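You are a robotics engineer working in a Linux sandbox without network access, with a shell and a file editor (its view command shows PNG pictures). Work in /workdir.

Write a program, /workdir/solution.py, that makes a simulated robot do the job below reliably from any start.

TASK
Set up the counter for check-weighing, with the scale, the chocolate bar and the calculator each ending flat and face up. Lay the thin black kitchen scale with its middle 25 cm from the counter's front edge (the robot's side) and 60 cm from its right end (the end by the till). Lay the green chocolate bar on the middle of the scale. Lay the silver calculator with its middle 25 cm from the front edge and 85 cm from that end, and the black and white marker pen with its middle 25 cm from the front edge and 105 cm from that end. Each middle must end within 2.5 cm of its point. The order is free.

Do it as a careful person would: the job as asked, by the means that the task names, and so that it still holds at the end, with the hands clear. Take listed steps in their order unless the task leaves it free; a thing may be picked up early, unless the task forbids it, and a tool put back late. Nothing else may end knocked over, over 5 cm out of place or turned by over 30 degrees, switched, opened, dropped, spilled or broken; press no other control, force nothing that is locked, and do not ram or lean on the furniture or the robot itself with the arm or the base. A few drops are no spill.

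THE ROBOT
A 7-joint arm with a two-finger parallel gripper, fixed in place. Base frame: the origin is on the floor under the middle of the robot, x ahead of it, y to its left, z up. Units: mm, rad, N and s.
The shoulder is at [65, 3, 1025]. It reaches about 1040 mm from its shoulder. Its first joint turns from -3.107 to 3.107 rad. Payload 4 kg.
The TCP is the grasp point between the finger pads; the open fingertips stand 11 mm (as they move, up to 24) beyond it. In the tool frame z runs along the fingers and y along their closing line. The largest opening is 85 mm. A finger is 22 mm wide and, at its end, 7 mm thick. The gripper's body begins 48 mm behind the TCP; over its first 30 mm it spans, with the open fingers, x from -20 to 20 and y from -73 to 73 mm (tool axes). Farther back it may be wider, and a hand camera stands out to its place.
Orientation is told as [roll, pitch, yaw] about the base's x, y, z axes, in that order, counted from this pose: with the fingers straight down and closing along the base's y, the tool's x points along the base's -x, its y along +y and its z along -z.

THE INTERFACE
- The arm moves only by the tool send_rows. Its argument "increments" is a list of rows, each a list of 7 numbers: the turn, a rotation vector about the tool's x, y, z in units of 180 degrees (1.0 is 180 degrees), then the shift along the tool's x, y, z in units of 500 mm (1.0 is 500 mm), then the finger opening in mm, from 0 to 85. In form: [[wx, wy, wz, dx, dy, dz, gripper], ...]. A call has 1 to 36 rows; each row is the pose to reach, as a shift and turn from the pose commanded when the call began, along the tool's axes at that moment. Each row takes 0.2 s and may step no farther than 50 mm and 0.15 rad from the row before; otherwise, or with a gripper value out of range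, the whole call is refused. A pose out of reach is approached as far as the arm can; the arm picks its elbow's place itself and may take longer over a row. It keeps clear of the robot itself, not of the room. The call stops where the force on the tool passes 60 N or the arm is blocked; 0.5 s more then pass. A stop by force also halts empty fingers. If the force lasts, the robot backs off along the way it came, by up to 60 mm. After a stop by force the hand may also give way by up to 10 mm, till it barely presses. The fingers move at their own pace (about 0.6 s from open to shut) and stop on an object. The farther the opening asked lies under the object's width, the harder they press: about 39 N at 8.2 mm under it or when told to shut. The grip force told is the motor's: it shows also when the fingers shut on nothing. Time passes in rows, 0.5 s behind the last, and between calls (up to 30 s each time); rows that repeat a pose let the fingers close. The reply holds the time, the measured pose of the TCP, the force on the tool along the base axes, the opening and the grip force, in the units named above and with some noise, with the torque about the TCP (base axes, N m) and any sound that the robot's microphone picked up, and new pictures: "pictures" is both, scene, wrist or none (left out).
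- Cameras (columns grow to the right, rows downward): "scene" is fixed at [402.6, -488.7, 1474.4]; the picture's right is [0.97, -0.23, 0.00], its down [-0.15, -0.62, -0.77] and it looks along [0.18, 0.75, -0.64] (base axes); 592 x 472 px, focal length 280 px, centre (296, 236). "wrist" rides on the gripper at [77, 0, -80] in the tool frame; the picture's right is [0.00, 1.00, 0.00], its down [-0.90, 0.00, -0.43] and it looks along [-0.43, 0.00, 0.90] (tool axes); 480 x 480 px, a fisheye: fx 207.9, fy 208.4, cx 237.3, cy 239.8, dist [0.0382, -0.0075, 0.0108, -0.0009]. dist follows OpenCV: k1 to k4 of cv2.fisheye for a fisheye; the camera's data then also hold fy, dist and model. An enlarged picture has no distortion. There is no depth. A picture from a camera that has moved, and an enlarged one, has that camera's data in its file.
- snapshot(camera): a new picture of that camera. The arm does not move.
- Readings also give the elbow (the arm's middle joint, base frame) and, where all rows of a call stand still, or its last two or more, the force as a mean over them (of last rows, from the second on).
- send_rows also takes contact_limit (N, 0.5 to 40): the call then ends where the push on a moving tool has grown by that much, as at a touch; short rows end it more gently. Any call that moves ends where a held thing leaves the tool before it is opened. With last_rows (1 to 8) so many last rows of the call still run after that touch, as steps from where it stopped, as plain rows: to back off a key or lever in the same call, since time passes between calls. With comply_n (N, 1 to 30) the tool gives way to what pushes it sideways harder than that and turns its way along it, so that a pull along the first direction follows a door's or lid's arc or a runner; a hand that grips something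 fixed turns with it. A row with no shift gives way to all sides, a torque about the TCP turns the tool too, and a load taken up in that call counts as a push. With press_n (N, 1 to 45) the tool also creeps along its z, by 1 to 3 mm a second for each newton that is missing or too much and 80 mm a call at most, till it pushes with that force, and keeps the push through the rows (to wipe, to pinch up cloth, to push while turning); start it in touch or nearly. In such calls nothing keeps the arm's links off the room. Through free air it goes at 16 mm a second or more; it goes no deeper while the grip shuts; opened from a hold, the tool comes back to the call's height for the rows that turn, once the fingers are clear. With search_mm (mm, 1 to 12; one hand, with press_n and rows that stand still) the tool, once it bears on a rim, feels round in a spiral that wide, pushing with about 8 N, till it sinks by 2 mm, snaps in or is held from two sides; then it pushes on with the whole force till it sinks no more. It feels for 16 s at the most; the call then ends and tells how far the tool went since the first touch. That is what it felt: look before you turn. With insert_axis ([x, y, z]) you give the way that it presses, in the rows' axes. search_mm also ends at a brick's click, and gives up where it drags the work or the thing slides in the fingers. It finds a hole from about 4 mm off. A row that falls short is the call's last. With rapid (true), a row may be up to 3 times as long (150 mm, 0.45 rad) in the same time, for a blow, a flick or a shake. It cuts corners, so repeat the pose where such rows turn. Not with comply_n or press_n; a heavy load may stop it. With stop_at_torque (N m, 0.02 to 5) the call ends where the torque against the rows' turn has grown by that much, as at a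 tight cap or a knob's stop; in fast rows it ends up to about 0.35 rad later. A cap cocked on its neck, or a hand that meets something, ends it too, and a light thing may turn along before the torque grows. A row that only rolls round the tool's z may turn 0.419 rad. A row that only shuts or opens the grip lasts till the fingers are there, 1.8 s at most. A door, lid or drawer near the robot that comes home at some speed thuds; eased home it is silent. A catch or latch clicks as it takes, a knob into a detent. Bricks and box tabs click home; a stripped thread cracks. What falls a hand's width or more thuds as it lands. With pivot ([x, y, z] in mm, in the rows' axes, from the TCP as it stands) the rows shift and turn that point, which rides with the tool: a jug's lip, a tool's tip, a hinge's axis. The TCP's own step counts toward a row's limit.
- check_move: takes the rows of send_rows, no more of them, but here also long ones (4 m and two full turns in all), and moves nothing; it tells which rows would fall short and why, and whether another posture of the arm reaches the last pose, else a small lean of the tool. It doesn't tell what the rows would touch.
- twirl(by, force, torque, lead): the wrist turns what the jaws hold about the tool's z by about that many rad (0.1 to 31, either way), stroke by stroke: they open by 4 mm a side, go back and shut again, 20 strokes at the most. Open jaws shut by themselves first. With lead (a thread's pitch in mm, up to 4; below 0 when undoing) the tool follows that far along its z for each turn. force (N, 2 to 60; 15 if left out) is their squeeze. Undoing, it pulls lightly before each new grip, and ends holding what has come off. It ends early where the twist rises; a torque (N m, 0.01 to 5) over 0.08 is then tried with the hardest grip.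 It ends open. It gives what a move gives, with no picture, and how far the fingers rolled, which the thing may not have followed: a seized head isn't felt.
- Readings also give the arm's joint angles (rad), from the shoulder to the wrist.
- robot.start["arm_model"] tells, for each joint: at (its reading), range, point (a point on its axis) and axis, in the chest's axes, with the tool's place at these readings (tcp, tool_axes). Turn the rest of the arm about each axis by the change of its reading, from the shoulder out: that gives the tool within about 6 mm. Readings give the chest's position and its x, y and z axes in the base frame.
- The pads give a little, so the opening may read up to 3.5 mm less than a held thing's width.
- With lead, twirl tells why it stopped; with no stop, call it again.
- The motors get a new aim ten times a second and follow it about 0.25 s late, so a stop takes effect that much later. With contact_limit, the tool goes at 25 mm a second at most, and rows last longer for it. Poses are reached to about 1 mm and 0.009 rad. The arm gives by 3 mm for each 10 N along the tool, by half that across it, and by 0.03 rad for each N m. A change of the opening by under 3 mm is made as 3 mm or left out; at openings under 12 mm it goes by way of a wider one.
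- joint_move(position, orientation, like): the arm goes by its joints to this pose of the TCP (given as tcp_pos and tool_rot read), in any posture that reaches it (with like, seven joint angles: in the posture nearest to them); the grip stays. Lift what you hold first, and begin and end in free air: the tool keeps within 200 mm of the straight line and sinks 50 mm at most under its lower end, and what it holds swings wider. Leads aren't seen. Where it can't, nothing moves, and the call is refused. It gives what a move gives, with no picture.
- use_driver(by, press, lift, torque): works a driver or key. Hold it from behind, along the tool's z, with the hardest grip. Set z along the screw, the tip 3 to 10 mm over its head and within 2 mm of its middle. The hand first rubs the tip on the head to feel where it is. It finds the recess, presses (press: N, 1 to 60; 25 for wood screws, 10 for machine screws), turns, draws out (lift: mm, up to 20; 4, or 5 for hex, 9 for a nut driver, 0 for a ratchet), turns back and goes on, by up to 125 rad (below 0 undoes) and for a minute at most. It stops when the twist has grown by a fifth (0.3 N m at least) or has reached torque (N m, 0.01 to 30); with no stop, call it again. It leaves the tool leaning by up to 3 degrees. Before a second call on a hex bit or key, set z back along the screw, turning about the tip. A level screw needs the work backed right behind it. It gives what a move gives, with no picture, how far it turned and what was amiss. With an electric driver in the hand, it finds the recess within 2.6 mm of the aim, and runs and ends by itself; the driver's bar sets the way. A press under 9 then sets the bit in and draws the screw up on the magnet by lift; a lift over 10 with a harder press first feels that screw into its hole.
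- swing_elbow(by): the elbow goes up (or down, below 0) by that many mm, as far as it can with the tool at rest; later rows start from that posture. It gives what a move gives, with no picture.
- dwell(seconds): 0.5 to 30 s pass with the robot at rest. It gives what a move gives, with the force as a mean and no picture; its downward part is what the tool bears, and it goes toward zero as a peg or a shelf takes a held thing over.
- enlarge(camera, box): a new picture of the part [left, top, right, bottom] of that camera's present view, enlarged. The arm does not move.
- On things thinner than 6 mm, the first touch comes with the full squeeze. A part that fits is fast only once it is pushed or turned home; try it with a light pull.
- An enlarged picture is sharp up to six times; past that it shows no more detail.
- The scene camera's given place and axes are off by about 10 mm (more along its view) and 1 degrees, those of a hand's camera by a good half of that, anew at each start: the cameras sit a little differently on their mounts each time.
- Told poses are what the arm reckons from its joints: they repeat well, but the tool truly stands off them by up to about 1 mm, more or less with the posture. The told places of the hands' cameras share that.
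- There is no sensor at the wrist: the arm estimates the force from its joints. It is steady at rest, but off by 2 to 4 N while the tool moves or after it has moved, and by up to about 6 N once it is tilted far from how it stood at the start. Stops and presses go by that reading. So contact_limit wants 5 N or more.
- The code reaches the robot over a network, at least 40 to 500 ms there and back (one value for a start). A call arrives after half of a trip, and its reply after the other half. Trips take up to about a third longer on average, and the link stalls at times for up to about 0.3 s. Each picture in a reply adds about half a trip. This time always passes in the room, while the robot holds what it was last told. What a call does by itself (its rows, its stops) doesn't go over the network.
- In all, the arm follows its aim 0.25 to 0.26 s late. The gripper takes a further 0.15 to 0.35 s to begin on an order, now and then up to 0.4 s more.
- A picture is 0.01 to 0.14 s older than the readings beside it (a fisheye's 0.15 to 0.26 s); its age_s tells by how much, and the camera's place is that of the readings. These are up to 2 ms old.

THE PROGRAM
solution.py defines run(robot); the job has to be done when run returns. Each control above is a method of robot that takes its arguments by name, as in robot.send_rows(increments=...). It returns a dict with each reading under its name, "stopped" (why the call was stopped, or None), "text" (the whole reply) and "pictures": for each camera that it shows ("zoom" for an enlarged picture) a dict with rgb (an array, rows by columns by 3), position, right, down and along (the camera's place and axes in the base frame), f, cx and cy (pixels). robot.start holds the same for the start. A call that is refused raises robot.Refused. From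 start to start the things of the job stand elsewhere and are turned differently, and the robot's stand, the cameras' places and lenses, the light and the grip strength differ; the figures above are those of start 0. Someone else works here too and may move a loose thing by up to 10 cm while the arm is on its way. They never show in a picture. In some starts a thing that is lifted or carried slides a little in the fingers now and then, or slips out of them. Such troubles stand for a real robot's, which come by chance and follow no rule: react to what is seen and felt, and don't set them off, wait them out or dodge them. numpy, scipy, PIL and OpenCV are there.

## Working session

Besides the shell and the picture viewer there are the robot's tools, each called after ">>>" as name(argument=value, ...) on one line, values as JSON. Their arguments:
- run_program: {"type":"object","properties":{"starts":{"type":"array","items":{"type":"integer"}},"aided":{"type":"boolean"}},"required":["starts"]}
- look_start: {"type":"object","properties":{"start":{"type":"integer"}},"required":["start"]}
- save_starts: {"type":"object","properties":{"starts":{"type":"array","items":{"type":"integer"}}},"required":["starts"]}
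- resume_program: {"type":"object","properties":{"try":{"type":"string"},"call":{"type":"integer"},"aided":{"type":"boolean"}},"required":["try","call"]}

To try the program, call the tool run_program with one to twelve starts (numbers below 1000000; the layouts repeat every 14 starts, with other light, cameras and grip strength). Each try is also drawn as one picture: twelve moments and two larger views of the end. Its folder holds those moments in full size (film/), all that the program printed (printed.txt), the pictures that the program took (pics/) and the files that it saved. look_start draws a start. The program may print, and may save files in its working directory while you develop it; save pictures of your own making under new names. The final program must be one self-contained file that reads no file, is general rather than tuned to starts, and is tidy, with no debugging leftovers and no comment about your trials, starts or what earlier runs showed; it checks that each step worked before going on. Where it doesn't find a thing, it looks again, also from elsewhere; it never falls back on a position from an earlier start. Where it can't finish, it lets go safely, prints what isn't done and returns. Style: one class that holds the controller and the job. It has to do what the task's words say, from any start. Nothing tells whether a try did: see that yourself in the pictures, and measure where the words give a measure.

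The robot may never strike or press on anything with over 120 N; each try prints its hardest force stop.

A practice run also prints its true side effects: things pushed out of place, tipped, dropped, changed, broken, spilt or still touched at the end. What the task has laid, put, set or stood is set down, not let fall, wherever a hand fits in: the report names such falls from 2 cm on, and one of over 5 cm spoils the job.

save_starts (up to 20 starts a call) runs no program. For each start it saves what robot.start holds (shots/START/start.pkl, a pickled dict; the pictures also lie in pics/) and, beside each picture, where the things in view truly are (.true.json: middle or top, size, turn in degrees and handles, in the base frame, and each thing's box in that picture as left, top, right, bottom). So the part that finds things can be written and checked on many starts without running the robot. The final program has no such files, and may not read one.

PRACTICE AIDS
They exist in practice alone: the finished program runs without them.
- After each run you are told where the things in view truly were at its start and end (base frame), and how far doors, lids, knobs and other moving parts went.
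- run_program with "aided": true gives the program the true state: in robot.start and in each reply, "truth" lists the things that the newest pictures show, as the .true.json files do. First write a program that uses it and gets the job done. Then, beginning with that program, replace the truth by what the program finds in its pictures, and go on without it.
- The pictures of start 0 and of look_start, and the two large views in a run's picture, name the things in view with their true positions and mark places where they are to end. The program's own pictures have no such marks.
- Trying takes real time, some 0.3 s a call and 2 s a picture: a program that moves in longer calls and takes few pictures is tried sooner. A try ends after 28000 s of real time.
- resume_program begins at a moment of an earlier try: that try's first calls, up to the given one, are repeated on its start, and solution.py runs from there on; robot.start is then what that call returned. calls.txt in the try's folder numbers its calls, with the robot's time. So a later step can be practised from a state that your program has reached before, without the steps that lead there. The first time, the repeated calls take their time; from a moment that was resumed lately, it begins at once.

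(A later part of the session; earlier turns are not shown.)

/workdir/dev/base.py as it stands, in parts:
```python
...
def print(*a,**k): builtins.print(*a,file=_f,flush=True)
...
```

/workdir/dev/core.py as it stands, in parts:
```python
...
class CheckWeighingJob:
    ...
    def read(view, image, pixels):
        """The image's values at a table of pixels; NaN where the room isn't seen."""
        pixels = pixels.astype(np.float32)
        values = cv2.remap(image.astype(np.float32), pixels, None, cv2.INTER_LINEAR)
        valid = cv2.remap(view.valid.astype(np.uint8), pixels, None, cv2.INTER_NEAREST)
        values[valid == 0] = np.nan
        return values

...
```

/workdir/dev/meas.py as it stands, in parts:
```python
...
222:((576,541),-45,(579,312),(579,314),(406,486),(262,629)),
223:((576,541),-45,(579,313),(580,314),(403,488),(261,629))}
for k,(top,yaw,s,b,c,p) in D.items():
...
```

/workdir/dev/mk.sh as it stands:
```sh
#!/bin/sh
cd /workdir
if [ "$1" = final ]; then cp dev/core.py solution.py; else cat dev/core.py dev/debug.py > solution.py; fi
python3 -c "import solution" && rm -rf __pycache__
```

```bash
cd /workdir && for s in 102 216 217; do echo == $s; grep -E 'fingers (6|66) |left the tool|carried' runs/020_start$s/dbg.txt | cut -c1-130; done
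```

```text
== 102
    fingers 6 #73 t=159 hand=[-1139.      85.83    27.86     3.15    -0.       6.  ] w=16.8 gf=28.9 F=[1.0, -0.2, 1.1] q=[ 1.26  0
    carried True
    fingers 66 #89 t=191 hand=[-195.51  123.92   19.56   -0.      0.18   66.  ] w=75.6 gf=28.4 F=[1.0, 0.0, 1.6] q=[ 0.01  1.05  0
    carried True
== 216
    fingers 6 #69 t=132 hand=[-1253.49   119.72    27.82     3.14     0.03     6.  ] w=16.8 gf=37.1 F=[-0.4, -2.8, -1.5] q=[-0.2  
    carried True
    fingers 66 #96 t=173 hand=[-241.13  267.12   20.72    0.36    0.78   66.  ] w=75.7 gf=36.0 F=[0.7, 0.8, 0.2] q=[-1.29  1.17  0
    carried True
== 217
    fingers 6 #73 t=132 hand=[-1023.72   118.81    29.4      3.14     0.28     6.  ] w=16.6 gf=35.0 F=[0.9, 0.2, -0.3] q=[ 0.84  0
    carried True
    fingers 66 #89 t=157 hand=[-292.45  207.65   21.2    -0.01    0.42   66.  ] w=75.5 gf=31.7 F=[-1.2, 0.7, -0.4] q=[ 0.35  1.07 
      #90 stopped: stopped in row 9: the held thing left the tool; the commanded pose is now the measured one [-0.2, 0.4, -0.7]
    carried FAILED
    fingers 66 #104 t=177 hand=[-355.6   218.31   20.      0.      0.3    66.  ] w=75.5 gf=33.0 F=[-0.6, 0.6, -0.1] q=[ 0.38  1.04
    carried True
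```

```bash
cd /workdir && dev/mk.sh final && cmp solution.py dev/old/final_v1.py && echo same; df -h /workdir | tail -1
```

```text
same
/dev/vda        252G  4.1G   78G   6% /
```

>>> run_program(starts=[1000,1014,1028,1001,1002,1004,1005,1010])

```text
start 1000: the program ran to its end; ended at 218 s after 123 calls; force stops 0; side effects: none; picture: runs/021_start1000/film.png
truly, at the start (base frame, mm): kitchen scale middle [296.0, -563.0, 929.0], turned -135.0 degrees; packing counter top [576.0, -612.0, 920.0], turned -135.0 degrees; chocolate bar middle [137.0, -922.0, 926.0], turned -135.0 degrees; calculator middle [472.0, -260.0, 930.0], turned -135.0 degrees; marker pen middle [715.0, -60.0, 929.0], turned -135.0 degrees; kitchen scale tare button middle [196.0, -541.0, 939.0], slid to -0.0 (shut 0.0, open 2.0); stationery drawer middle [373.0, -394.0, 828.0], slid to 0.0 (shut 0.0, open 250.0)
truly, at the end (base frame, mm): kitchen scale middle [347.0, -615.0, 929.0], turned -135.0 degrees; packing counter top [576.0, -612.0, 920.0], turned -135.0 degrees; chocolate bar middle [348.0, -616.0, 944.0], turned -135.0 degrees; calculator middle [523.0, -439.0, 930.0], turned -135.0 degrees; marker pen middle [659.0, -302.0, 929.0], turned -134.0 degrees; stationery drawer middle [373.0, -394.0, 828.0], slid to 0.0 (shut 0.0, open 250.0); kitchen scale tare button middle [247.0, -592.0, 939.0], slid to -0.0 (shut 0.0, open 2.0)
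truly, parts that move: kitchen scale tare button slides from 0 (shut) to 2 (open) mm: -0 at the start, -0 to -0 on the way, -0 at the end; stationery drawer slides from 0 (shut) to 250 (open) mm: 0 at the start, 0 to 0 on the way, 0 at the end; cleaning drawer slides from 0 (shut) to 250 (open) mm: 0 at the start, 0 to 0 on the way, 0 at the end; spares drawer slides from 0 (shut) to 250 (open) mm: 0 at the start, 0 to 0 on the way, 0 at the end; stapler arm turns from 0 (shut) to 9 (open) degrees: -0 at the start, -0 to -0 on the way, -0 at the end

start 1014: the program ran to its end; ended at 261 s after 137 calls; force stops 0; side effects: none; picture: runs/021_start1014/film.png
truly, at the start (base frame, mm): kitchen scale middle [296.0, -563.0, 929.0], turned -135.0 degrees; packing counter top [576.0, -612.0, 920.0], turned -135.0 degrees; chocolate bar middle [137.0, -922.0, 926.0], turned -135.0 degrees; calculator middle [472.0, -260.0, 930.0], turned -135.0 degrees; marker pen middle [715.0, -60.0, 929.0], turned -135.0 degrees; kitchen scale tare button middle [196.0, -541.0, 939.0], slid to -0.0 (shut 0.0, open 2.0); stationery drawer middle [373.0, -394.0, 828.0], slid to 0.0 (shut 0.0, open 250.0)
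truly, at the end (base frame, mm): kitchen scale middle [345.0, -618.0, 929.0], turned -134.0 degrees; packing counter top [576.0, -612.0, 920.0], turned -135.0 degrees; chocolate bar middle [345.0, -619.0, 944.0], turned -135.0 degrees; calculator middle [527.0, -436.0, 930.0], turned -135.0 degrees; marker pen middle [665.0, -295.0, 929.0], turned -135.0 degrees; stationery drawer middle [373.0, -394.0, 828.0], slid to 0.0 (shut 0.0, open 250.0); kitchen scale tare button middle [246.0, -597.0, 939.0], slid to -0.0 (shut 0.0, open 2.0)
truly, parts that move: kitchen scale tare button slides from 0 (shut) to 2 (open) mm: -0 at the start, -0 to -0 on the way, -0 at the end; stationery drawer slides from 0 (shut) to 250 (open) mm: 0 at the start, 0 to 0 on the way, 0 at the end; cleaning drawer slides from 0 (shut) to 250 (open) mm: 0 at the start, 0 to 0 on the way, 0 at the end; spares drawer slides from 0 (shut) to 250 (open) mm: 0 at the start, 0 to 0 on the way, 0 at the end; stapler arm turns from 0 (shut) to 9 (open) degrees: -0 at the start, -0 to -0 on the way, -0 at the end

start 1028: the program ran to its end; ended at 244 s after 115 calls; force stops 0; side effects: none; picture: runs/021_start1028/film.png
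truly, at the start (base frame, mm): kitchen scale middle [296.0, -563.0, 929.0], turned -135.0 degrees; packing counter top [576.0, -612.0, 920.0], turned -135.0 degrees; chocolate bar middle [137.0, -922.0, 926.0], turned -135.0 degrees; calculator middle [472.0, -260.0, 930.0], turned -135.0 degrees; marker pen middle [715.0, -60.0, 929.0], turned -135.0 degrees; stationery drawer middle [373.0, -394.0, 828.0], slid to 0.0 (shut 0.0, open 250.0); kitchen scale tare button middle [196.0, -541.0, 939.0], slid to -0.0 (shut 0.0, open 2.0)
truly, at the end (base frame, mm): kitchen scale middle [347.0, -614.0, 929.0], turned -135.0 degrees; packing counter top [576.0, -612.0, 920.0], turned -135.0 degrees; chocolate bar middle [350.0, -614.0, 944.0], turned -135.0 degrees; calculator middle [524.0, -440.0, 930.0], turned -135.0 degrees; marker pen middle [664.0, -299.0, 929.0], turned -135.0 degrees; kitchen scale tare button middle [248.0, -592.0, 939.0], slid to -0.0 (shut 0.0, open 2.0)
truly, parts that move: stationery drawer slides from 0 (shut) to 250 (open) mm: 0 at the start, 0 to 0 on the way, 0 at the end; kitchen scale tare button slides from 0 (shut) to 2 (open) mm: -0 at the start, -0 to -0 on the way, -0 at the end; stapler arm turns from 0 (shut) to 9 (open) degrees: -0 at the start, -0 to -0 on the way, -0 at the end

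start 1001: the program ran to its end; ended at 184 s after 104 calls; force stops 0; side effects: none; picture: runs/021_start1001/film.png
truly, at the start (base frame, mm): kitchen scale middle [541.0, 390.0, 929.0], turned -45.0 degrees; packing counter top [611.0, 577.0, 920.0], turned -45.0 degrees; chocolate bar middle [806.0, 98.0, 926.0], turned -45.0 degrees; calculator middle [324.0, 446.0, 930.0], turned -45.0 degrees; marker pen middle [219.0, 557.0, 929.0], turned -45.0 degrees; kitchen scale tare button middle [519.0, 290.0, 939.0], slid to -0.0 (shut 0.0, open 2.0); cleaning drawer middle [716.0, 51.0, 828.0], slid to 0.0 (shut 0.0, open 250.0); stationery drawer middle [394.0, 373.0, 828.0], slid to 0.0 (shut 0.0, open 250.0)
truly, at the end (base frame, mm): kitchen scale middle [615.0, 349.0, 929.0], turned -46.0 degrees; packing counter top [611.0, 577.0, 920.0], turned -45.0 degrees; chocolate bar middle [616.0, 350.0, 944.0], turned -47.0 degrees; calculator middle [440.0, 525.0, 930.0], turned -45.0 degrees; marker pen middle [297.0, 666.0, 929.0], turned -45.0 degrees; kitchen scale tare button middle [591.0, 250.0, 939.0], slid to -0.0 (shut 0.0, open 2.0)
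truly, parts that move: kitchen scale tare button slides from 0 (shut) to 2 (open) mm: -0 at the start, -0 to -0 on the way, -0 at the end; cleaning drawer slides from 0 (shut) to 250 (open) mm: 0 at the start, 0 to 0 on the way, 0 at the end; stationery drawer slides from 0 (shut) to 250 (open) mm: 0 at the start, 0 to 0 on the way, 0 at the end; spares drawer slides from 0 (shut) to 250 (open) mm: 0 at the start, 0 to 0 on the way, 0 at the end; stapler arm turns from 0 (shut) to 9 (open) degrees: -0 at the start, -0 to -0 on the way, -0 at the end

start 1002: the program ran to its end; ended at 249 s after 127 calls; force stops 0; side effects: none; picture: runs/021_start1002/film.png
truly, at the start (base frame, mm): kitchen scale middle [593.0, 477.0, 929.0], turned -45.0 degrees; packing counter top [612.0, 576.0, 920.0], turned -45.0 degrees; chocolate bar middle [753.0, -94.0, 926.0], turned -45.0 degrees; calculator middle [347.0, 387.0, 930.0], turned -45.0 degrees; marker pen middle [197.0, 553.0, 929.0], turned -45.0 degrees; kitchen scale tare button middle [571.0, 378.0, 939.0], slid to -0.0 (shut 0.0, open 2.0); stationery drawer middle [394.0, 373.0, 828.0], slid to 0.0 (shut 0.0, open 250.0)
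truly, at the end (base frame, mm): kitchen scale middle [617.0, 350.0, 929.0], turned -45.0 degrees; packing counter top [612.0, 576.0, 920.0], turned -45.0 degrees; chocolate bar middle [618.0, 351.0, 944.0], turned -45.0 degrees; calculator middle [439.0, 524.0, 930.0], turned -44.0 degrees; marker pen middle [297.0, 665.0, 929.0], turned -45.0 degrees; kitchen scale tare button middle [596.0, 250.0, 939.0], slid to -0.0 (shut 0.0, open 2.0); stationery drawer middle [394.0, 373.0, 828.0], slid to 0.0 (shut 0.0, open 250.0)
truly, parts that move: kitchen scale tare button slides from 0 (shut) to 2 (open) mm: -0 at the start, -0 to -0 on the way, -0 at the end; stationery drawer slides from 0 (shut) to 250 (open) mm: 0 at the start, 0 to 0 on the way, 0 at the end; cleaning drawer slides from 0 (shut) to 250 (open) mm: 0 at the start, 0 to 0 on the way, 0 at the end; spares drawer slides from 0 (shut) to 250 (open) mm: 0 at the start, 0 to 0 on the way, 0 at the end; stapler arm turns from 0 (shut) to 9 (open) degrees: -0 at the start, -0 to -0 on the way, -0 at the end

start 1004: the program ran to its end; ended at 239 s after 119 calls; force stops 0; side effects: none; picture: runs/021_start1004/film.png
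truly, at the start (base frame, mm): kitchen scale middle [655.0, 417.0, 929.0], turned -45.0 degrees; packing counter top [611.0, 577.0, 920.0], turned -45.0 degrees; chocolate bar middle [836.0, 138.0, 926.0], turned -45.0 degrees; calculator middle [398.0, 387.0, 930.0], turned -45.0 degrees; marker pen middle [148.0, 586.0, 929.0], turned -45.0 degrees
truly, at the end (base frame, mm): kitchen scale middle [619.0, 351.0, 929.0], turned -45.0 degrees; packing counter top [611.0, 577.0, 920.0], turned -45.0 degrees; chocolate bar middle [619.0, 352.0, 944.0], turned -45.0 degrees; calculator middle [439.0, 525.0, 930.0], turned -45.0 degrees; marker pen middle [296.0, 666.0, 929.0], turned -45.0 degrees; kitchen scale tare button middle [597.0, 252.0, 939.0], slid to -0.0 (shut 0.0, open 2.0)
truly, parts that move: stationery drawer slides from 0 (shut) to 250 (open) mm: 0 at the start, 0 to 0 on the way, 0 at the end; kitchen scale tare button slides from 0 (shut) to 2 (open) mm: -0 at the start, -0 to -0 on the way, -0 at the end; cleaning drawer slides from 0 (shut) to 250 (open) mm: 0 at the start, 0 to 0 on the way, 0 at the end; spares drawer slides from 0 (shut) to 250 (open) mm: 0 at the start, 0 to 0 on the way, 0 at the end; stapler arm turns from 0 (shut) to 9 (open) degrees: -0 at the start, -0 to -0 on the way, -0 at the end

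start 1005: the program ran to its end; ended at 193 s after 110 calls; force stops 0; side effects: none; picture: runs/021_start1005/film.png
truly, at the start (base frame, mm): kitchen scale middle [530.0, 267.0, 929.0], turned -45.0 degrees; packing counter top [576.0, 612.0, 920.0], turned -45.0 degrees; chocolate bar middle [711.0, 59.0, 926.0], turned -45.0 degrees; calculator middle [297.0, 571.0, 930.0], turned -45.0 degrees; marker pen middle [115.0, 725.0, 929.0], turned -45.0 degrees; stationery drawer middle [359.0, 408.0, 828.0], slid to 0.0 (shut 0.0, open 250.0); spares drawer middle [37.0, 730.0, 828.0], slid to 0.0 (shut 0.0, open 250.0)
truly, at the end (base frame, mm): kitchen scale middle [583.0, 379.0, 929.0], turned -49.0 degrees; packing counter top [576.0, 612.0, 920.0], turned -45.0 degrees; chocolate bar middle [583.0, 381.0, 944.0], turned -49.0 degrees; calculator middle [406.0, 559.0, 930.0], turned -45.0 degrees; marker pen middle [264.0, 697.0, 929.0], turned -45.0 degrees; kitchen scale tare button middle [555.0, 280.0, 939.0], slid to -0.0 (shut 0.0, open 2.0); stationery drawer middle [359.0, 408.0, 828.0], slid to 0.0 (shut 0.0, open 250.0)
truly, parts that move: stationery drawer slides from 0 (shut) to 250 (open) mm: 0 at the start, 0 to 0 on the way, 0 at the end; spares drawer slides from 0 (shut) to 250 (open) mm: 0 at the start, 0 to 0 on the way, 0 at the end; kitchen scale tare button slides from 0 (shut) to 2 (open) mm: -0 at the start, -0 to -0 on the way, -0 at the end; cleaning drawer slides from 0 (shut) to 250 (open) mm: 0 at the start, 0 to 0 on the way, 0 at the end; stapler arm turns from 0 (shut) to 9 (open) degrees: -0 at the start, -0 to -0 on the way, -0 at the end

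start 1010: the program ran to its end; ended at 221 s after 126 calls; force stops 0; side effects: none; picture: runs/021_start1010/film.png
truly, at the start (base frame, mm): kitchen scale middle [505.0, 146.0, 929.0], turned -45.0 degrees; packing counter top [576.0, 470.0, 920.0], turned -45.0 degrees; chocolate bar middle [719.0, -114.0, 926.0], turned -45.0 degrees; calculator middle [295.0, 310.0, 930.0], turned -45.0 degrees; marker pen middle [184.0, 478.0, 929.0], turned -45.0 degrees; stationery drawer middle [359.0, 267.0, 828.0], slid to 0.0 (shut 0.0, open 250.0); kitchen scale tare button middle [483.0, 46.0, 939.0], slid to -0.0 (shut 0.0, open 2.0)
truly, at the end (base frame, mm): kitchen scale middle [582.0, 236.0, 929.0], turned -45.0 degrees; packing counter top [576.0, 470.0, 920.0], turned -45.0 degrees; chocolate bar middle [582.0, 236.0, 944.0], turned -46.0 degrees; calculator middle [404.0, 416.0, 930.0], turned -46.0 degrees; marker pen middle [261.0, 556.0, 929.0], turned -45.0 degrees; kitchen scale tare button middle [560.0, 137.0, 939.0], slid to -0.0 (shut 0.0, open 2.0); stationery drawer middle [359.0, 267.0, 828.0], slid to 0.0 (shut 0.0, open 250.0)
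truly, parts that move: stationery drawer slides from 0 (shut) to 250 (open) mm: 0 at the start, 0 to 0 on the way, 0 at the end; kitchen scale tare button slides from 0 (shut) to 2 (open) mm: -0 at the start, -0 to -0 on the way, -0 at the end; cleaning drawer slides from 0 (shut) to 250 (open) mm: 0 at the start, 0 to 0 on the way, 0 at the end; spares drawer slides from 0 (shut) to 250 (open) mm: 0 at the start, 0 to 0 on the way, 0 at the end
```

>>> run_program(starts=[5040,5041,5043,5044,5045])

```text
start 5040: the program ran to its end; ended at 181 s after 104 calls; force stops 0; side effects: none; picture: runs/022_start5040/film.png
truly, at the start (base frame, mm): kitchen scale middle [665.0, 360.0, 929.0], turned -45.0 degrees; packing counter top [576.0, 541.0, 920.0], turned -45.0 degrees; chocolate bar middle [622.0, 31.0, 926.0], turned -45.0 degrees; calculator middle [309.0, 421.0, 930.0], turned -45.0 degrees; marker pen middle [152.0, 605.0, 929.0], turned -45.0 degrees; stationery drawer middle [358.0, 337.0, 828.0], slid to 0.0 (shut 0.0, open 250.0)
truly, at the end (base frame, mm): kitchen scale middle [582.0, 309.0, 929.0], turned -46.0 degrees; packing counter top [576.0, 541.0, 920.0], turned -45.0 degrees; chocolate bar middle [585.0, 309.0, 944.0], turned -47.0 degrees; calculator middle [406.0, 488.0, 930.0], turned -45.0 degrees; marker pen middle [261.0, 631.0, 929.0], turned -45.0 degrees; kitchen scale tare button middle [558.0, 209.0, 939.0], slid to -0.0 (shut 0.0, open 2.0)
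truly, parts that move: stationery drawer slides from 0 (shut) to 250 (open) mm: 0 at the start, 0 to 0 on the way, 0 at the end; kitchen scale tare button slides from 0 (shut) to 2 (open) mm: -0 at the start, -0 to -0 on the way, -0 at the end; stapler arm turns from 0 (shut) to 9 (open) degrees: -0 at the start, -0 to -0 on the way, -0 at the end

start 5041: the program ran to its end; ended at 183 s after 93 calls; force stops 0; side effects: none; picture: runs/022_start5041/film.png
truly, at the start (base frame, mm): kitchen scale middle [599.0, 142.0, 929.0], turned -45.0 degrees; packing counter top [576.0, 541.0, 920.0], turned -45.0 degrees; chocolate bar middle [708.0, -91.0, 926.0], turned -45.0 degrees; calculator middle [293.0, 381.0, 930.0], turned -45.0 degrees; marker pen middle [208.0, 518.0, 929.0], turned -45.0 degrees; kitchen scale tare button middle [577.0, 43.0, 939.0], slid to -0.0 (shut 0.0, open 2.0)
truly, at the end (base frame, mm): kitchen scale middle [581.0, 305.0, 929.0], turned -46.0 degrees; packing counter top [576.0, 541.0, 920.0], turned -45.0 degrees; chocolate bar middle [583.0, 306.0, 944.0], turned -46.0 degrees; calculator middle [402.0, 490.0, 930.0], turned -45.0 degrees; marker pen middle [263.0, 628.0, 929.0], turned -45.0 degrees; kitchen scale tare button middle [558.0, 206.0, 939.0], slid to -0.0 (shut 0.0, open 2.0)
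truly, parts that move: kitchen scale tare button slides from 0 (shut) to 2 (open) mm: -0 at the start, -0 to -0 on the way, -0 at the end; stationery drawer slides from 0 (shut) to 250 (open) mm: 0 at the start, 0 to 0 on the way, 0 at the end; cleaning drawer slides from 0 (shut) to 250 (open) mm: 0 at the start, 0 to 0 on the way, 0 at the end; spares drawer slides from 0 (shut) to 250 (open) mm: 0 at the start, 0 to 0 on the way, 0 at the end; stapler arm turns from 0 (shut) to 9 (open) degrees: -0 at the start, -0 to -0 on the way, -0 at the end

start 5043: the program ran to its end; ended at 198 s after 104 calls; force stops 0; side effects: none; picture: runs/022_start5043/film.png
truly, at the start (base frame, mm): kitchen scale middle [472.0, 252.0, 929.0], turned -45.0 degrees; packing counter top [612.0, 506.0, 920.0], turned -45.0 degrees; chocolate bar middle [721.0, 89.0, 926.0], turned -45.0 degrees; calculator middle [354.0, 390.0, 930.0], turned -45.0 degrees; marker pen middle [261.0, 486.0, 929.0], turned -45.0 degrees; stationery drawer middle [394.0, 302.0, 828.0], slid to 0.0 (shut 0.0, open 250.0)
truly, at the end (base frame, mm): kitchen scale middle [615.0, 278.0, 929.0], turned -45.0 degrees; packing counter top [612.0, 506.0, 920.0], turned -45.0 degrees; chocolate bar middle [617.0, 280.0, 944.0], turned -46.0 degrees; calculator middle [440.0, 455.0, 930.0], turned -45.0 degrees; marker pen middle [297.0, 597.0, 929.0], turned -45.0 degrees; stationery drawer middle [394.0, 302.0, 828.0], slid to 0.0 (shut 0.0, open 250.0); kitchen scale tare button middle [593.0, 179.0, 939.0], slid to -0.0 (shut 0.0, open 2.0)
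truly, parts that move: stationery drawer slides from 0 (shut) to 250 (open) mm: 0 at the start, 0 to 0 on the way, 0 at the end; kitchen scale tare button slides from 0 (shut) to 2 (open) mm: -0 at the start, -0 to -0 on the way, -0 at the end; cleaning drawer slides from 0 (shut) to 250 (open) mm: 0 at the start, 0 to 0 on the way, 0 at the end; spares drawer slides from 0 (shut) to 250 (open) mm: 0 at the start, 0 to 0 on the way, 0 at the end; stapler arm turns from 0 (shut) to 9 (open) degrees: -0 at the start, -0 to -0 on the way, -0 at the end

start 5044: the program ran to its end; ended at 179 s after 104 calls; force stops 0; side effects: none; picture: runs/022_start5044/film.png
truly, at the start (base frame, mm): kitchen scale middle [469.0, 318.0, 929.0], turned -45.0 degrees; packing counter top [576.0, 541.0, 920.0], turned -45.0 degrees; chocolate bar middle [776.0, -65.0, 926.0], turned -45.0 degrees; calculator middle [268.0, 429.0, 930.0], turned -45.0 degrees; marker pen middle [82.0, 578.0, 929.0], turned -45.0 degrees; kitchen scale tare button middle [447.0, 218.0, 939.0], slid to -0.0 (shut 0.0, open 2.0); stationery drawer middle [358.0, 337.0, 828.0], slid to 0.0 (shut 0.0, open 250.0)
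truly, at the end (base frame, mm): kitchen scale middle [581.0, 310.0, 929.0], turned -46.0 degrees; packing counter top [576.0, 541.0, 920.0], turned -45.0 degrees; chocolate bar middle [580.0, 311.0, 944.0], turned -47.0 degrees; calculator middle [404.0, 487.0, 930.0], turned -45.0 degrees; marker pen middle [262.0, 628.0, 929.0], turned -45.0 degrees; kitchen scale tare button middle [558.0, 210.0, 939.0], slid to -0.0 (shut 0.0, open 2.0)
truly, parts that move: kitchen scale tare button slides from 0 (shut) to 2 (open) mm: -0 at the start, -0 to -0 on the way, -0 at the end; stationery drawer slides from 0 (shut) to 250 (open) mm: 0 at the start, 0 to 0 on the way, 0 at the end; cleaning drawer slides from 0 (shut) to 250 (open) mm: 0 at the start, 0 to 0 on the way, 0 at the end; stapler arm turns from 0 (shut) to 9 (open) degrees: -0 at the start, -0 to -0 on the way, -0 at the end

start 5045: the program ran to its end; ended at 198 s after 104 calls; force stops 0; side effects: none; picture: runs/022_start5045/film.png
truly, at the start (base frame, mm): kitchen scale middle [419.0, 267.0, 929.0], turned -45.0 degrees; packing counter top [541.0, 506.0, 920.0], turned -45.0 degrees; chocolate bar middle [674.0, 118.0, 926.0], turned -45.0 degrees; calculator middle [237.0, 407.0, 930.0], turned -45.0 degrees; marker pen middle [105.0, 547.0, 929.0], turned -45.0 degrees; kitchen scale tare button middle [397.0, 168.0, 939.0], slid to -0.0 (shut 0.0, open 2.0); stationery drawer middle [323.0, 302.0, 828.0], slid to 0.0 (shut 0.0, open 250.0)
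truly, at the end (base frame, mm): kitchen scale middle [544.0, 277.0, 929.0], turned -46.0 degrees; packing counter top [541.0, 506.0, 920.0], turned -45.0 degrees; chocolate bar middle [545.0, 277.0, 944.0], turned -46.0 degrees; calculator middle [369.0, 453.0, 930.0], turned -45.0 degrees; marker pen middle [225.0, 594.0, 929.0], turned -45.0 degrees; kitchen scale tare button middle [521.0, 178.0, 939.0], slid to -0.0 (shut 0.0, open 2.0)
truly, parts that move: kitchen scale tare button slides from 0 (shut) to 2 (open) mm: -0 at the start, -0 to -0 on the way, -0 at the end; stationery drawer slides from 0 (shut) to 250 (open) mm: 0 at the start, 0 to 0 on the way, 0 at the end; stapler arm turns from 0 (shut) to 9 (open) degrees: -0 at the start, -0 to -0 on the way, -0 at the end
```

>>> run_program(starts=[5046,5048,5049,5052,5053])

```text
start 5046: the program ran to its end; ended at 232 s after 111 calls; force stops 0; side effects: none; picture: runs/023_start5046/film.png
truly, at the start (base frame, mm): kitchen scale middle [296.0, -563.0, 929.0], turned -135.0 degrees; packing counter top [576.0, -612.0, 920.0], turned -135.0 degrees; chocolate bar middle [137.0, -922.0, 926.0], turned -135.0 degrees; calculator middle [472.0, -260.0, 930.0], turned -135.0 degrees; marker pen middle [715.0, -60.0, 929.0], turned -135.0 degrees; kitchen scale tare button middle [196.0, -541.0, 939.0], slid to -0.0 (shut 0.0, open 2.0)
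truly, at the end (base frame, mm): kitchen scale middle [347.0, -616.0, 929.0], turned -136.0 degrees; packing counter top [576.0, -612.0, 920.0], turned -135.0 degrees; chocolate bar middle [348.0, -617.0, 944.0], turned -137.0 degrees; calculator middle [526.0, -439.0, 930.0], turned -124.0 degrees; marker pen middle [666.0, -298.0, 929.0], turned -135.0 degrees; stationery drawer middle [373.0, -394.0, 828.0], slid to 0.0 (shut 0.0, open 250.0); kitchen scale tare button middle [247.0, -593.0, 939.0], slid to -0.0 (shut 0.0, open 2.0)
truly, parts that move: kitchen scale tare button slides from 0 (shut) to 2 (open) mm: -0 at the start, -0 to -0 on the way, -0 at the end; stationery drawer slides from 0 (shut) to 250 (open) mm: 0 at the start, 0 to 0 on the way, 0 at the end; cleaning drawer slides from 0 (shut) to 250 (open) mm: 0 at the start, 0 to 0 on the way, 0 at the end; spares drawer slides from 0 (shut) to 250 (open) mm: 0 at the start, 0 to 0 on the way, 0 at the end; stapler arm turns from 0 (shut) to 9 (open) degrees: -0 at the start, -0 to -0 on the way, -0 at the end

start 5048: the program ran to its end; ended at 238 s after 124 calls; force stops 0; side effects: none; picture: runs/023_start5048/film.png
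truly, at the start (base frame, mm): kitchen scale middle [593.0, 478.0, 929.0], turned -45.0 degrees; packing counter top [611.0, 577.0, 920.0], turned -45.0 degrees; chocolate bar middle [753.0, -94.0, 926.0], turned -45.0 degrees; calculator middle [347.0, 387.0, 930.0], turned -45.0 degrees; marker pen middle [196.0, 553.0, 929.0], turned -45.0 degrees; kitchen scale tare button middle [571.0, 378.0, 939.0], slid to -0.0 (shut 0.0, open 2.0); stationery drawer middle [394.0, 373.0, 828.0], slid to 0.0 (shut 0.0, open 250.0); cleaning drawer middle [716.0, 51.0, 828.0], slid to 0.0 (shut 0.0, open 250.0)
truly, at the end (base frame, mm): kitchen scale middle [616.0, 352.0, 929.0], turned -46.0 degrees; packing counter top [611.0, 577.0, 920.0], turned -45.0 degrees; chocolate bar middle [616.0, 352.0, 944.0], turned -47.0 degrees; calculator middle [439.0, 524.0, 930.0], turned -45.0 degrees; marker pen middle [297.0, 666.0, 929.0], turned -45.0 degrees; kitchen scale tare button middle [593.0, 252.0, 939.0], slid to -0.0 (shut 0.0, open 2.0); stationery drawer middle [394.0, 373.0, 828.0], slid to 0.0 (shut 0.0, open 250.0)
truly, parts that move: kitchen scale tare button slides from 0 (shut) to 2 (open) mm: -0 at the start, -0 to -0 on the way, -0 at the end; stationery drawer slides from 0 (shut) to 250 (open) mm: 0 at the start, 0 to 0 on the way, 0 at the end; cleaning drawer slides from 0 (shut) to 250 (open) mm: 0 at the start, 0 to 0 on the way, 0 at the end; spares drawer slides from 0 (shut) to 250 (open) mm: 0 at the start, 0 to 0 on the way, 0 at the end; stapler arm turns from 0 (shut) to 9 (open) degrees: -0 at the start, -0 to -0 on the way, -0 at the end

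start 5049: the program ran to its end; ended at 203 s after 115 calls; force stops 0; side effects: none; picture: runs/023_start5049/film.png
truly, at the start (base frame, mm): kitchen scale middle [435.0, 376.0, 929.0], turned -45.0 degrees; packing counter top [576.0, 541.0, 920.0], turned -45.0 degrees; chocolate bar middle [650.0, -56.0, 926.0], turned -45.0 degrees; calculator middle [258.0, 468.0, 930.0], turned -45.0 degrees; marker pen middle [112.0, 560.0, 929.0], turned -45.0 degrees; kitchen scale tare button middle [413.0, 276.0, 939.0], slid to -0.0 (shut 0.0, open 2.0)
truly, at the end (base frame, mm): kitchen scale middle [579.0, 309.0, 929.0], turned -46.0 degrees; packing counter top [576.0, 541.0, 920.0], turned -45.0 degrees; chocolate bar middle [578.0, 309.0, 944.0], turned -46.0 degrees; calculator middle [403.0, 487.0, 930.0], turned -45.0 degrees; marker pen middle [260.0, 628.0, 929.0], turned -45.0 degrees; kitchen scale tare button middle [555.0, 210.0, 939.0], slid to -0.0 (shut 0.0, open 2.0)
truly, parts that move: kitchen scale tare button slides from 0 (shut) to 2 (open) mm: -0 at the start, -0 to -0 on the way, -0 at the end; stationery drawer slides from 0 (shut) to 250 (open) mm: 0 at the start, 0 to 0 on the way, 0 at the end; stapler arm turns from 0 (shut) to 9 (open) degrees: -0 at the start, -0 to -0 on the way, -0 at the end; cleaning drawer slides from 0 (shut) to 250 (open) mm: 0 at the start, 0 to 0 on the way, 0 at the end

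start 5052: the program ran to its end; ended at 186 s after 104 calls; force stops 0; side effects: none; picture: runs/023_start5052/film.png
truly, at the start (base frame, mm): kitchen scale middle [506.0, 335.0, 929.0], turned -45.0 degrees; packing counter top [576.0, 541.0, 920.0], turned -45.0 degrees; chocolate bar middle [758.0, -61.0, 926.0], turned -45.0 degrees; calculator middle [194.0, 433.0, 930.0], turned -45.0 degrees; marker pen middle [49.0, 605.0, 929.0], turned -45.0 degrees; spares drawer middle [37.0, 659.0, 828.0], slid to 0.0 (shut 0.0, open 250.0)
truly, at the end (base frame, mm): kitchen scale middle [580.0, 312.0, 929.0], turned -46.0 degrees; packing counter top [576.0, 541.0, 920.0], turned -45.0 degrees; chocolate bar middle [581.0, 313.0, 944.0], turned -46.0 degrees; calculator middle [406.0, 490.0, 930.0], turned -45.0 degrees; marker pen middle [261.0, 632.0, 929.0], turned -44.0 degrees; kitchen scale tare button middle [556.0, 212.0, 939.0], slid to -0.0 (shut 0.0, open 2.0)
truly, parts that move: spares drawer slides from 0 (shut) to 250 (open) mm: 0 at the start, 0 to 0 on the way, 0 at the end; kitchen scale tare button slides from 0 (shut) to 2 (open) mm: -0 at the start, -0 to -0 on the way, -0 at the end; stationery drawer slides from 0 (shut) to 250 (open) mm: 0 at the start, 0 to 0 on the way, 0 at the end; stapler arm turns from 0 (shut) to 9 (open) degrees: -0 at the start, -0 to -0 on the way, -0 at the end

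start 5053: the program ran to its end; ended at 188 s after 104 calls; force stops 0; side effects: none; picture: runs/023_start5053/film.png
truly, at the start (base frame, mm): kitchen scale middle [500.0, 405.0, 929.0], turned -45.0 degrees; packing counter top [576.0, 541.0, 920.0], turned -45.0 degrees; chocolate bar middle [747.0, 20.0, 926.0], turned -45.0 degrees; calculator middle [294.0, 484.0, 930.0], turned -45.0 degrees; marker pen middle [154.0, 601.0, 929.0], turned -45.0 degrees; kitchen scale tare button middle [479.0, 305.0, 939.0], slid to -0.0 (shut 0.0, open 2.0); stationery drawer middle [358.0, 337.0, 828.0], slid to 0.0 (shut 0.0, open 250.0)
truly, at the end (base frame, mm): kitchen scale middle [581.0, 314.0, 929.0], turned -45.0 degrees; packing counter top [576.0, 541.0, 920.0], turned -45.0 degrees; chocolate bar middle [583.0, 315.0, 944.0], turned -45.0 degrees; calculator middle [406.0, 487.0, 930.0], turned -45.0 degrees; marker pen middle [262.0, 630.0, 929.0], turned -45.0 degrees; kitchen scale tare button middle [559.0, 214.0, 939.0], slid to -0.0 (shut 0.0, open 2.0)
truly, parts that move: kitchen scale tare button slides from 0 (shut) to 2 (open) mm: -0 at the start, -0 to -0 on the way, -0 at the end; stationery drawer slides from 0 (shut) to 250 (open) mm: 0 at the start, 0 to 0 on the way, 0 at the end; stapler arm turns from 0 (shut) to 9 (open) degrees: -0 at the start, -0 to -0 on the way, -0 at the end
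```

```bash
cd /workdir && python3 - <<'EOF'
t=open('dev/meas.py').read()
t=t.replace("(261,629))}","""(261,629)),
1000:((576,-612),-135,(347,-615),(348,-616),(523,-439),(659,-302)),
1014:((576,-612),-135,(345,-618),(345,-619),(527,-436),(665,-295)),
1028:((576,-612),-135,(347,-614),(350,-614),(524,-440),(664,-299)),
1001:((611,577),-45,(615,349),(616,350),(440,525),(297,666)),
1002:((612,576),-45,(617,350),(618,351),(439,524),(297,665)),
1004:((611,577),-45,(619,351),(619,352),(439,525),(296,666)),
1005:((576,612),-45,(583,379),(583,381),(406,559),(264,697)),
1010:((576,470),-45,(582,236),(582,236),(404,416),(261,556)),
5040:((576,541),-45,(582,309),(585,309),(406,488),(261,631)),
5041:((576,541),-45,(581,305),(583,306),(402,490),(263,628)),
5043:((612,506),-45,(615,278),(617,280),(440,455),(297,597)),
5044:((576,541),-45,(581,310),(580,311),(404,487),(262,628)),
5045:((541,506),-45,(544,277),(545,277),(369,453),(225,594)),
5046:((576,-612),-135,(347,-616),(348,-617),(526,-439),(666,-298)),
5048:((611,577),-45,(616,352),(616,352),(439,524),(297,666)),
5049:((576,541),-45,(579,309),(578,309),(403,487),(260,628)),
5052:((576,541),-45,(580,312),(581,313),(406,490),(261,632)),
5053:((576,541),-45,(581,314),(583,315),(406,487),(262,630))}""")
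open('dev/meas.py','w').write(t)
EOF
python3 dev/meas.py | tail -18; cat runs/02[123]_*/printed.txt | wc -c
python3 - <<'EOF'
import glob,itertools
for d in sorted(glob.glob('/workdir/runs/02[123]_*')):
    L=[l.split() for l in open(d+'/calls.txt') if l.strip()]
    s='';n=0;ab=[]
    for k,g in itertools.groupby(L,key=lambda l:l[3]):
        g=list(g)
        if k=='snapshot': n+=len(g)
        if k=='send_rows' and len(g)==5: ab.append(n)
        s+={'snapshot':'.'*len(g),'joint_move':'J','send_rows':str(len(g))}[k]
    print(d[14:],s[15:],ab)
EOF
cmp solution.py dev/core.py && cmp solution.py runs/023_start5053/solution.py && echo final-in-place; grep -nE 'open\(|pickle|truth|TODO' solution.py
```

```text
1000 [1.  1.4 0.2 7.1]
1014 [2.7 1.  4.9 2.4]
1028 [1.7 3.  1.6 1.7]
1001 [1.9 1.4 2.5 0.9]
1002 [4.1 1.4 1.1 0.7]
1004 [5.9 1.  1.6 0.7]
1005 [4.7 2.  3.2 4.3]
1010 [4.9 0.  1.6 2.4]
5040 [3.3 3.  3.2 1.6]
5041 [6.4 2.2 2.2 2.2]
5043 [1.9 2.8 2.4 2.6]
5044 [1.9 1.4 1.6 1.5]
5045 [1.  1.  1.2 1.4]
5046 [0.9 1.4 3.  1.7]
5048 [5.  0.  1.2 0.9]
5049 [2.3 1.  1.  1.9]
5052 [0.9 1.4 3.8 2.6]
5053 [3.2 2.2 3.4 0.9]
0
021_start1000 1.1.1.4.1.1.1.2.1.1.1.1.4.1.1.1.4.1.1.2.1.5.1.1.1.1.4.1.1.1.4.1.2.1.6.1.1.1.1J. [29]
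021_start1001 1.1.1.4.1.1.1.4.1.1.1.1.4.1.1.1.4.1.1.2.1.6.1.1.2.1.6.1.1.1.1J. []
021_start1002 1.2.1.1.1.4.1.1.1.4.1.1.1.4.1.1.1.4.1.1.1.1.4.1.1.2.1.6.1.1.2.1.1.2.1.6.1.1.1.1J. []
021_start1004 1.1.1.4.1.1.1.4.1.1.1.1.4.1.1.1.4.1.1.2.1.5.1.1.2.1.6.1.1.2.1.6.1.1.1.1J. [29]
021_start1005 1.2.1.1.1.1.4.1.1.1.4.1.1.1.1.4.1.1.1.4.1.1.2.1.6.1.1.1.1.6.1.1.1.1J. []
021_start1010 1.1.1.4.1.1.1.4.1.1.1.1.1.4.1.1.1.2.1.1.1.4.1.1.1.4.1.1.2.1.6.1.1.2.1.6.1.1.1.1J. []
021_start1014 1.2.1.1.1.1.4.1.1.1.4.1.1.1.1.4.1.1.1.4.1.1.2.1.6.1.1.1.1.4.1.2.1.5.1.1.2.1.6.1.1.1.1J. [41]
021_start1028 1.1.1.4.1.1.1.1.4.1.1.1.4.1.1.2.1.6.1.1.1.1.4.1.1.1.4.1.2.1.6.1.1.1.1J. []
022_start5040 1.1.1.4.1.1.1.4.1.1.1.1.4.1.1.1.4.1.1.2.1.6.1.1.2.1.6.1.1.1.1J. []
022_start5041 1.1.1.4.1.1.1.4.1.1.1.1.4.1.1.2.1.6.1.1.2.1.6.1.1.1.1J. []
022_start5043 1.1.1.4.1.1.1.4.1.1.1.1.4.1.1.1.4.1.1.2.1.6.1.1.2.1.6.1.1.1.1J. []
022_start5044 1.1.1.4.1.1.1.4.1.1.1.1.4.1.1.1.4.1.1.2.1.6.1.1.2.1.6.1.1.1.1J. []
022_start5045 1.1.1.4.1.1.1.4.1.1.1.1.4.1.1.1.4.1.1.2.1.6.1.1.2.1.6.1.1.1.1J. []
023_start5046 1.1.1.4.1.1.2.1.1.1.1.4.1.1.1.4.1.1.2.1.6.1.1.1.1.4.1.2.1.6.1.1.1.1J. []
023_start5048 1.1.1.2.1.1.1.4.1.1.1.4.1.1.1.4.1.1.1.4.1.1.1.1.4.1.1.2.1.6.1.1.2.1.6.1.1.1.1J. []
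023_start5049 1.1.1.4.1.1.1.4.1.1.1.4.1.1.1.1.4.1.1.1.4.1.1.2.1.6.1.1.2.1.6.1.1.1.1J. []
023_start5052 1.1.1.4.1.1.1.4.1.1.1.1.4.1.1.1.4.1.1.2.1.6.1.1.2.1.6.1.1.1.1J. []
023_start5053 1.1.1.4.1.1.1.4.1.1.1.1.4.1.1.1.4.1.1.2.1.6.1.1.2.1.6.1.1.1.1J. []
final-in-place
```

View /workdir/runs/023_start5046/film.png

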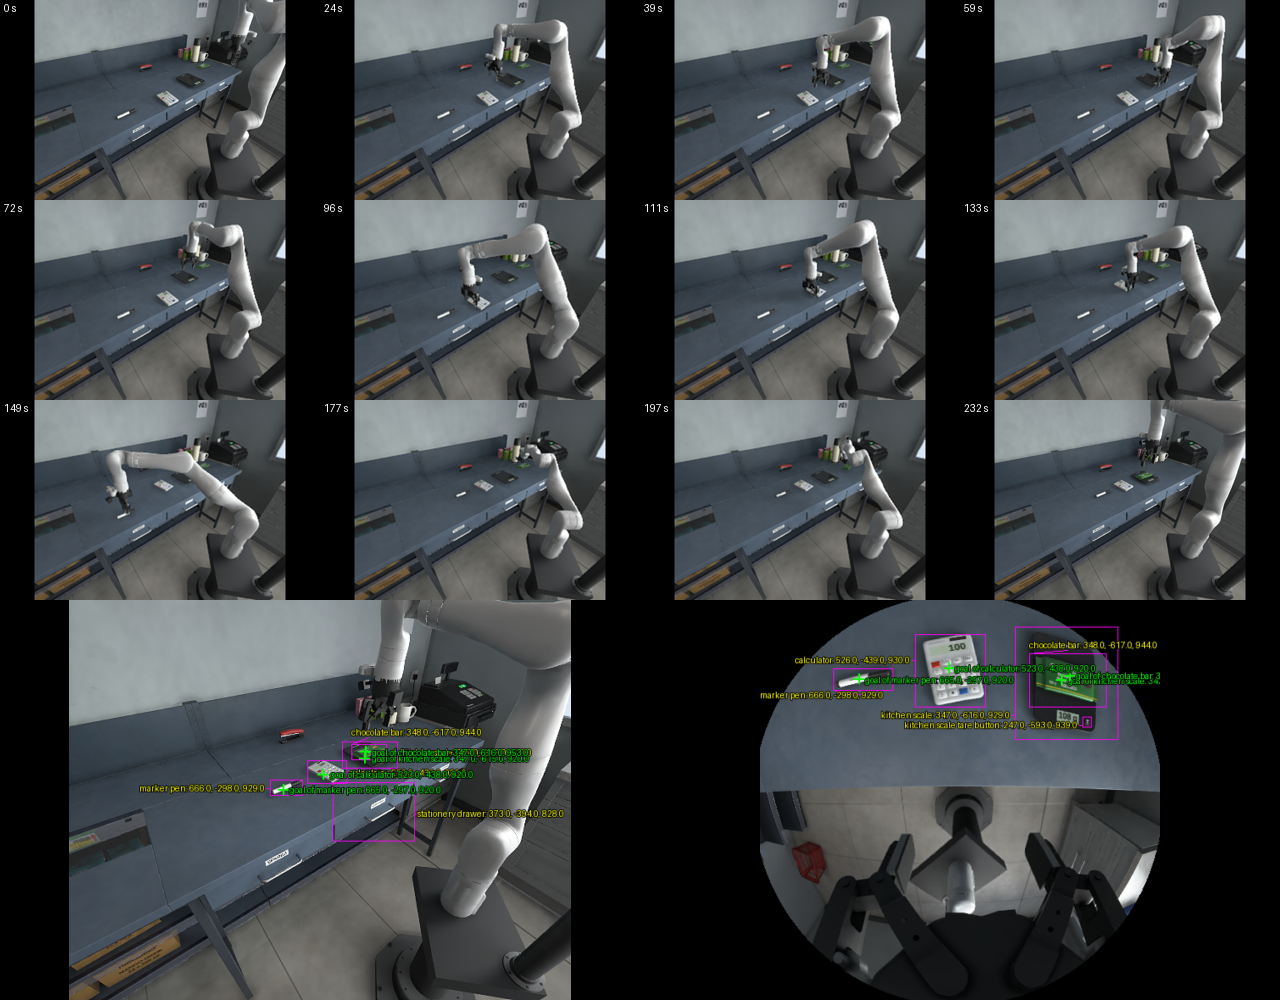

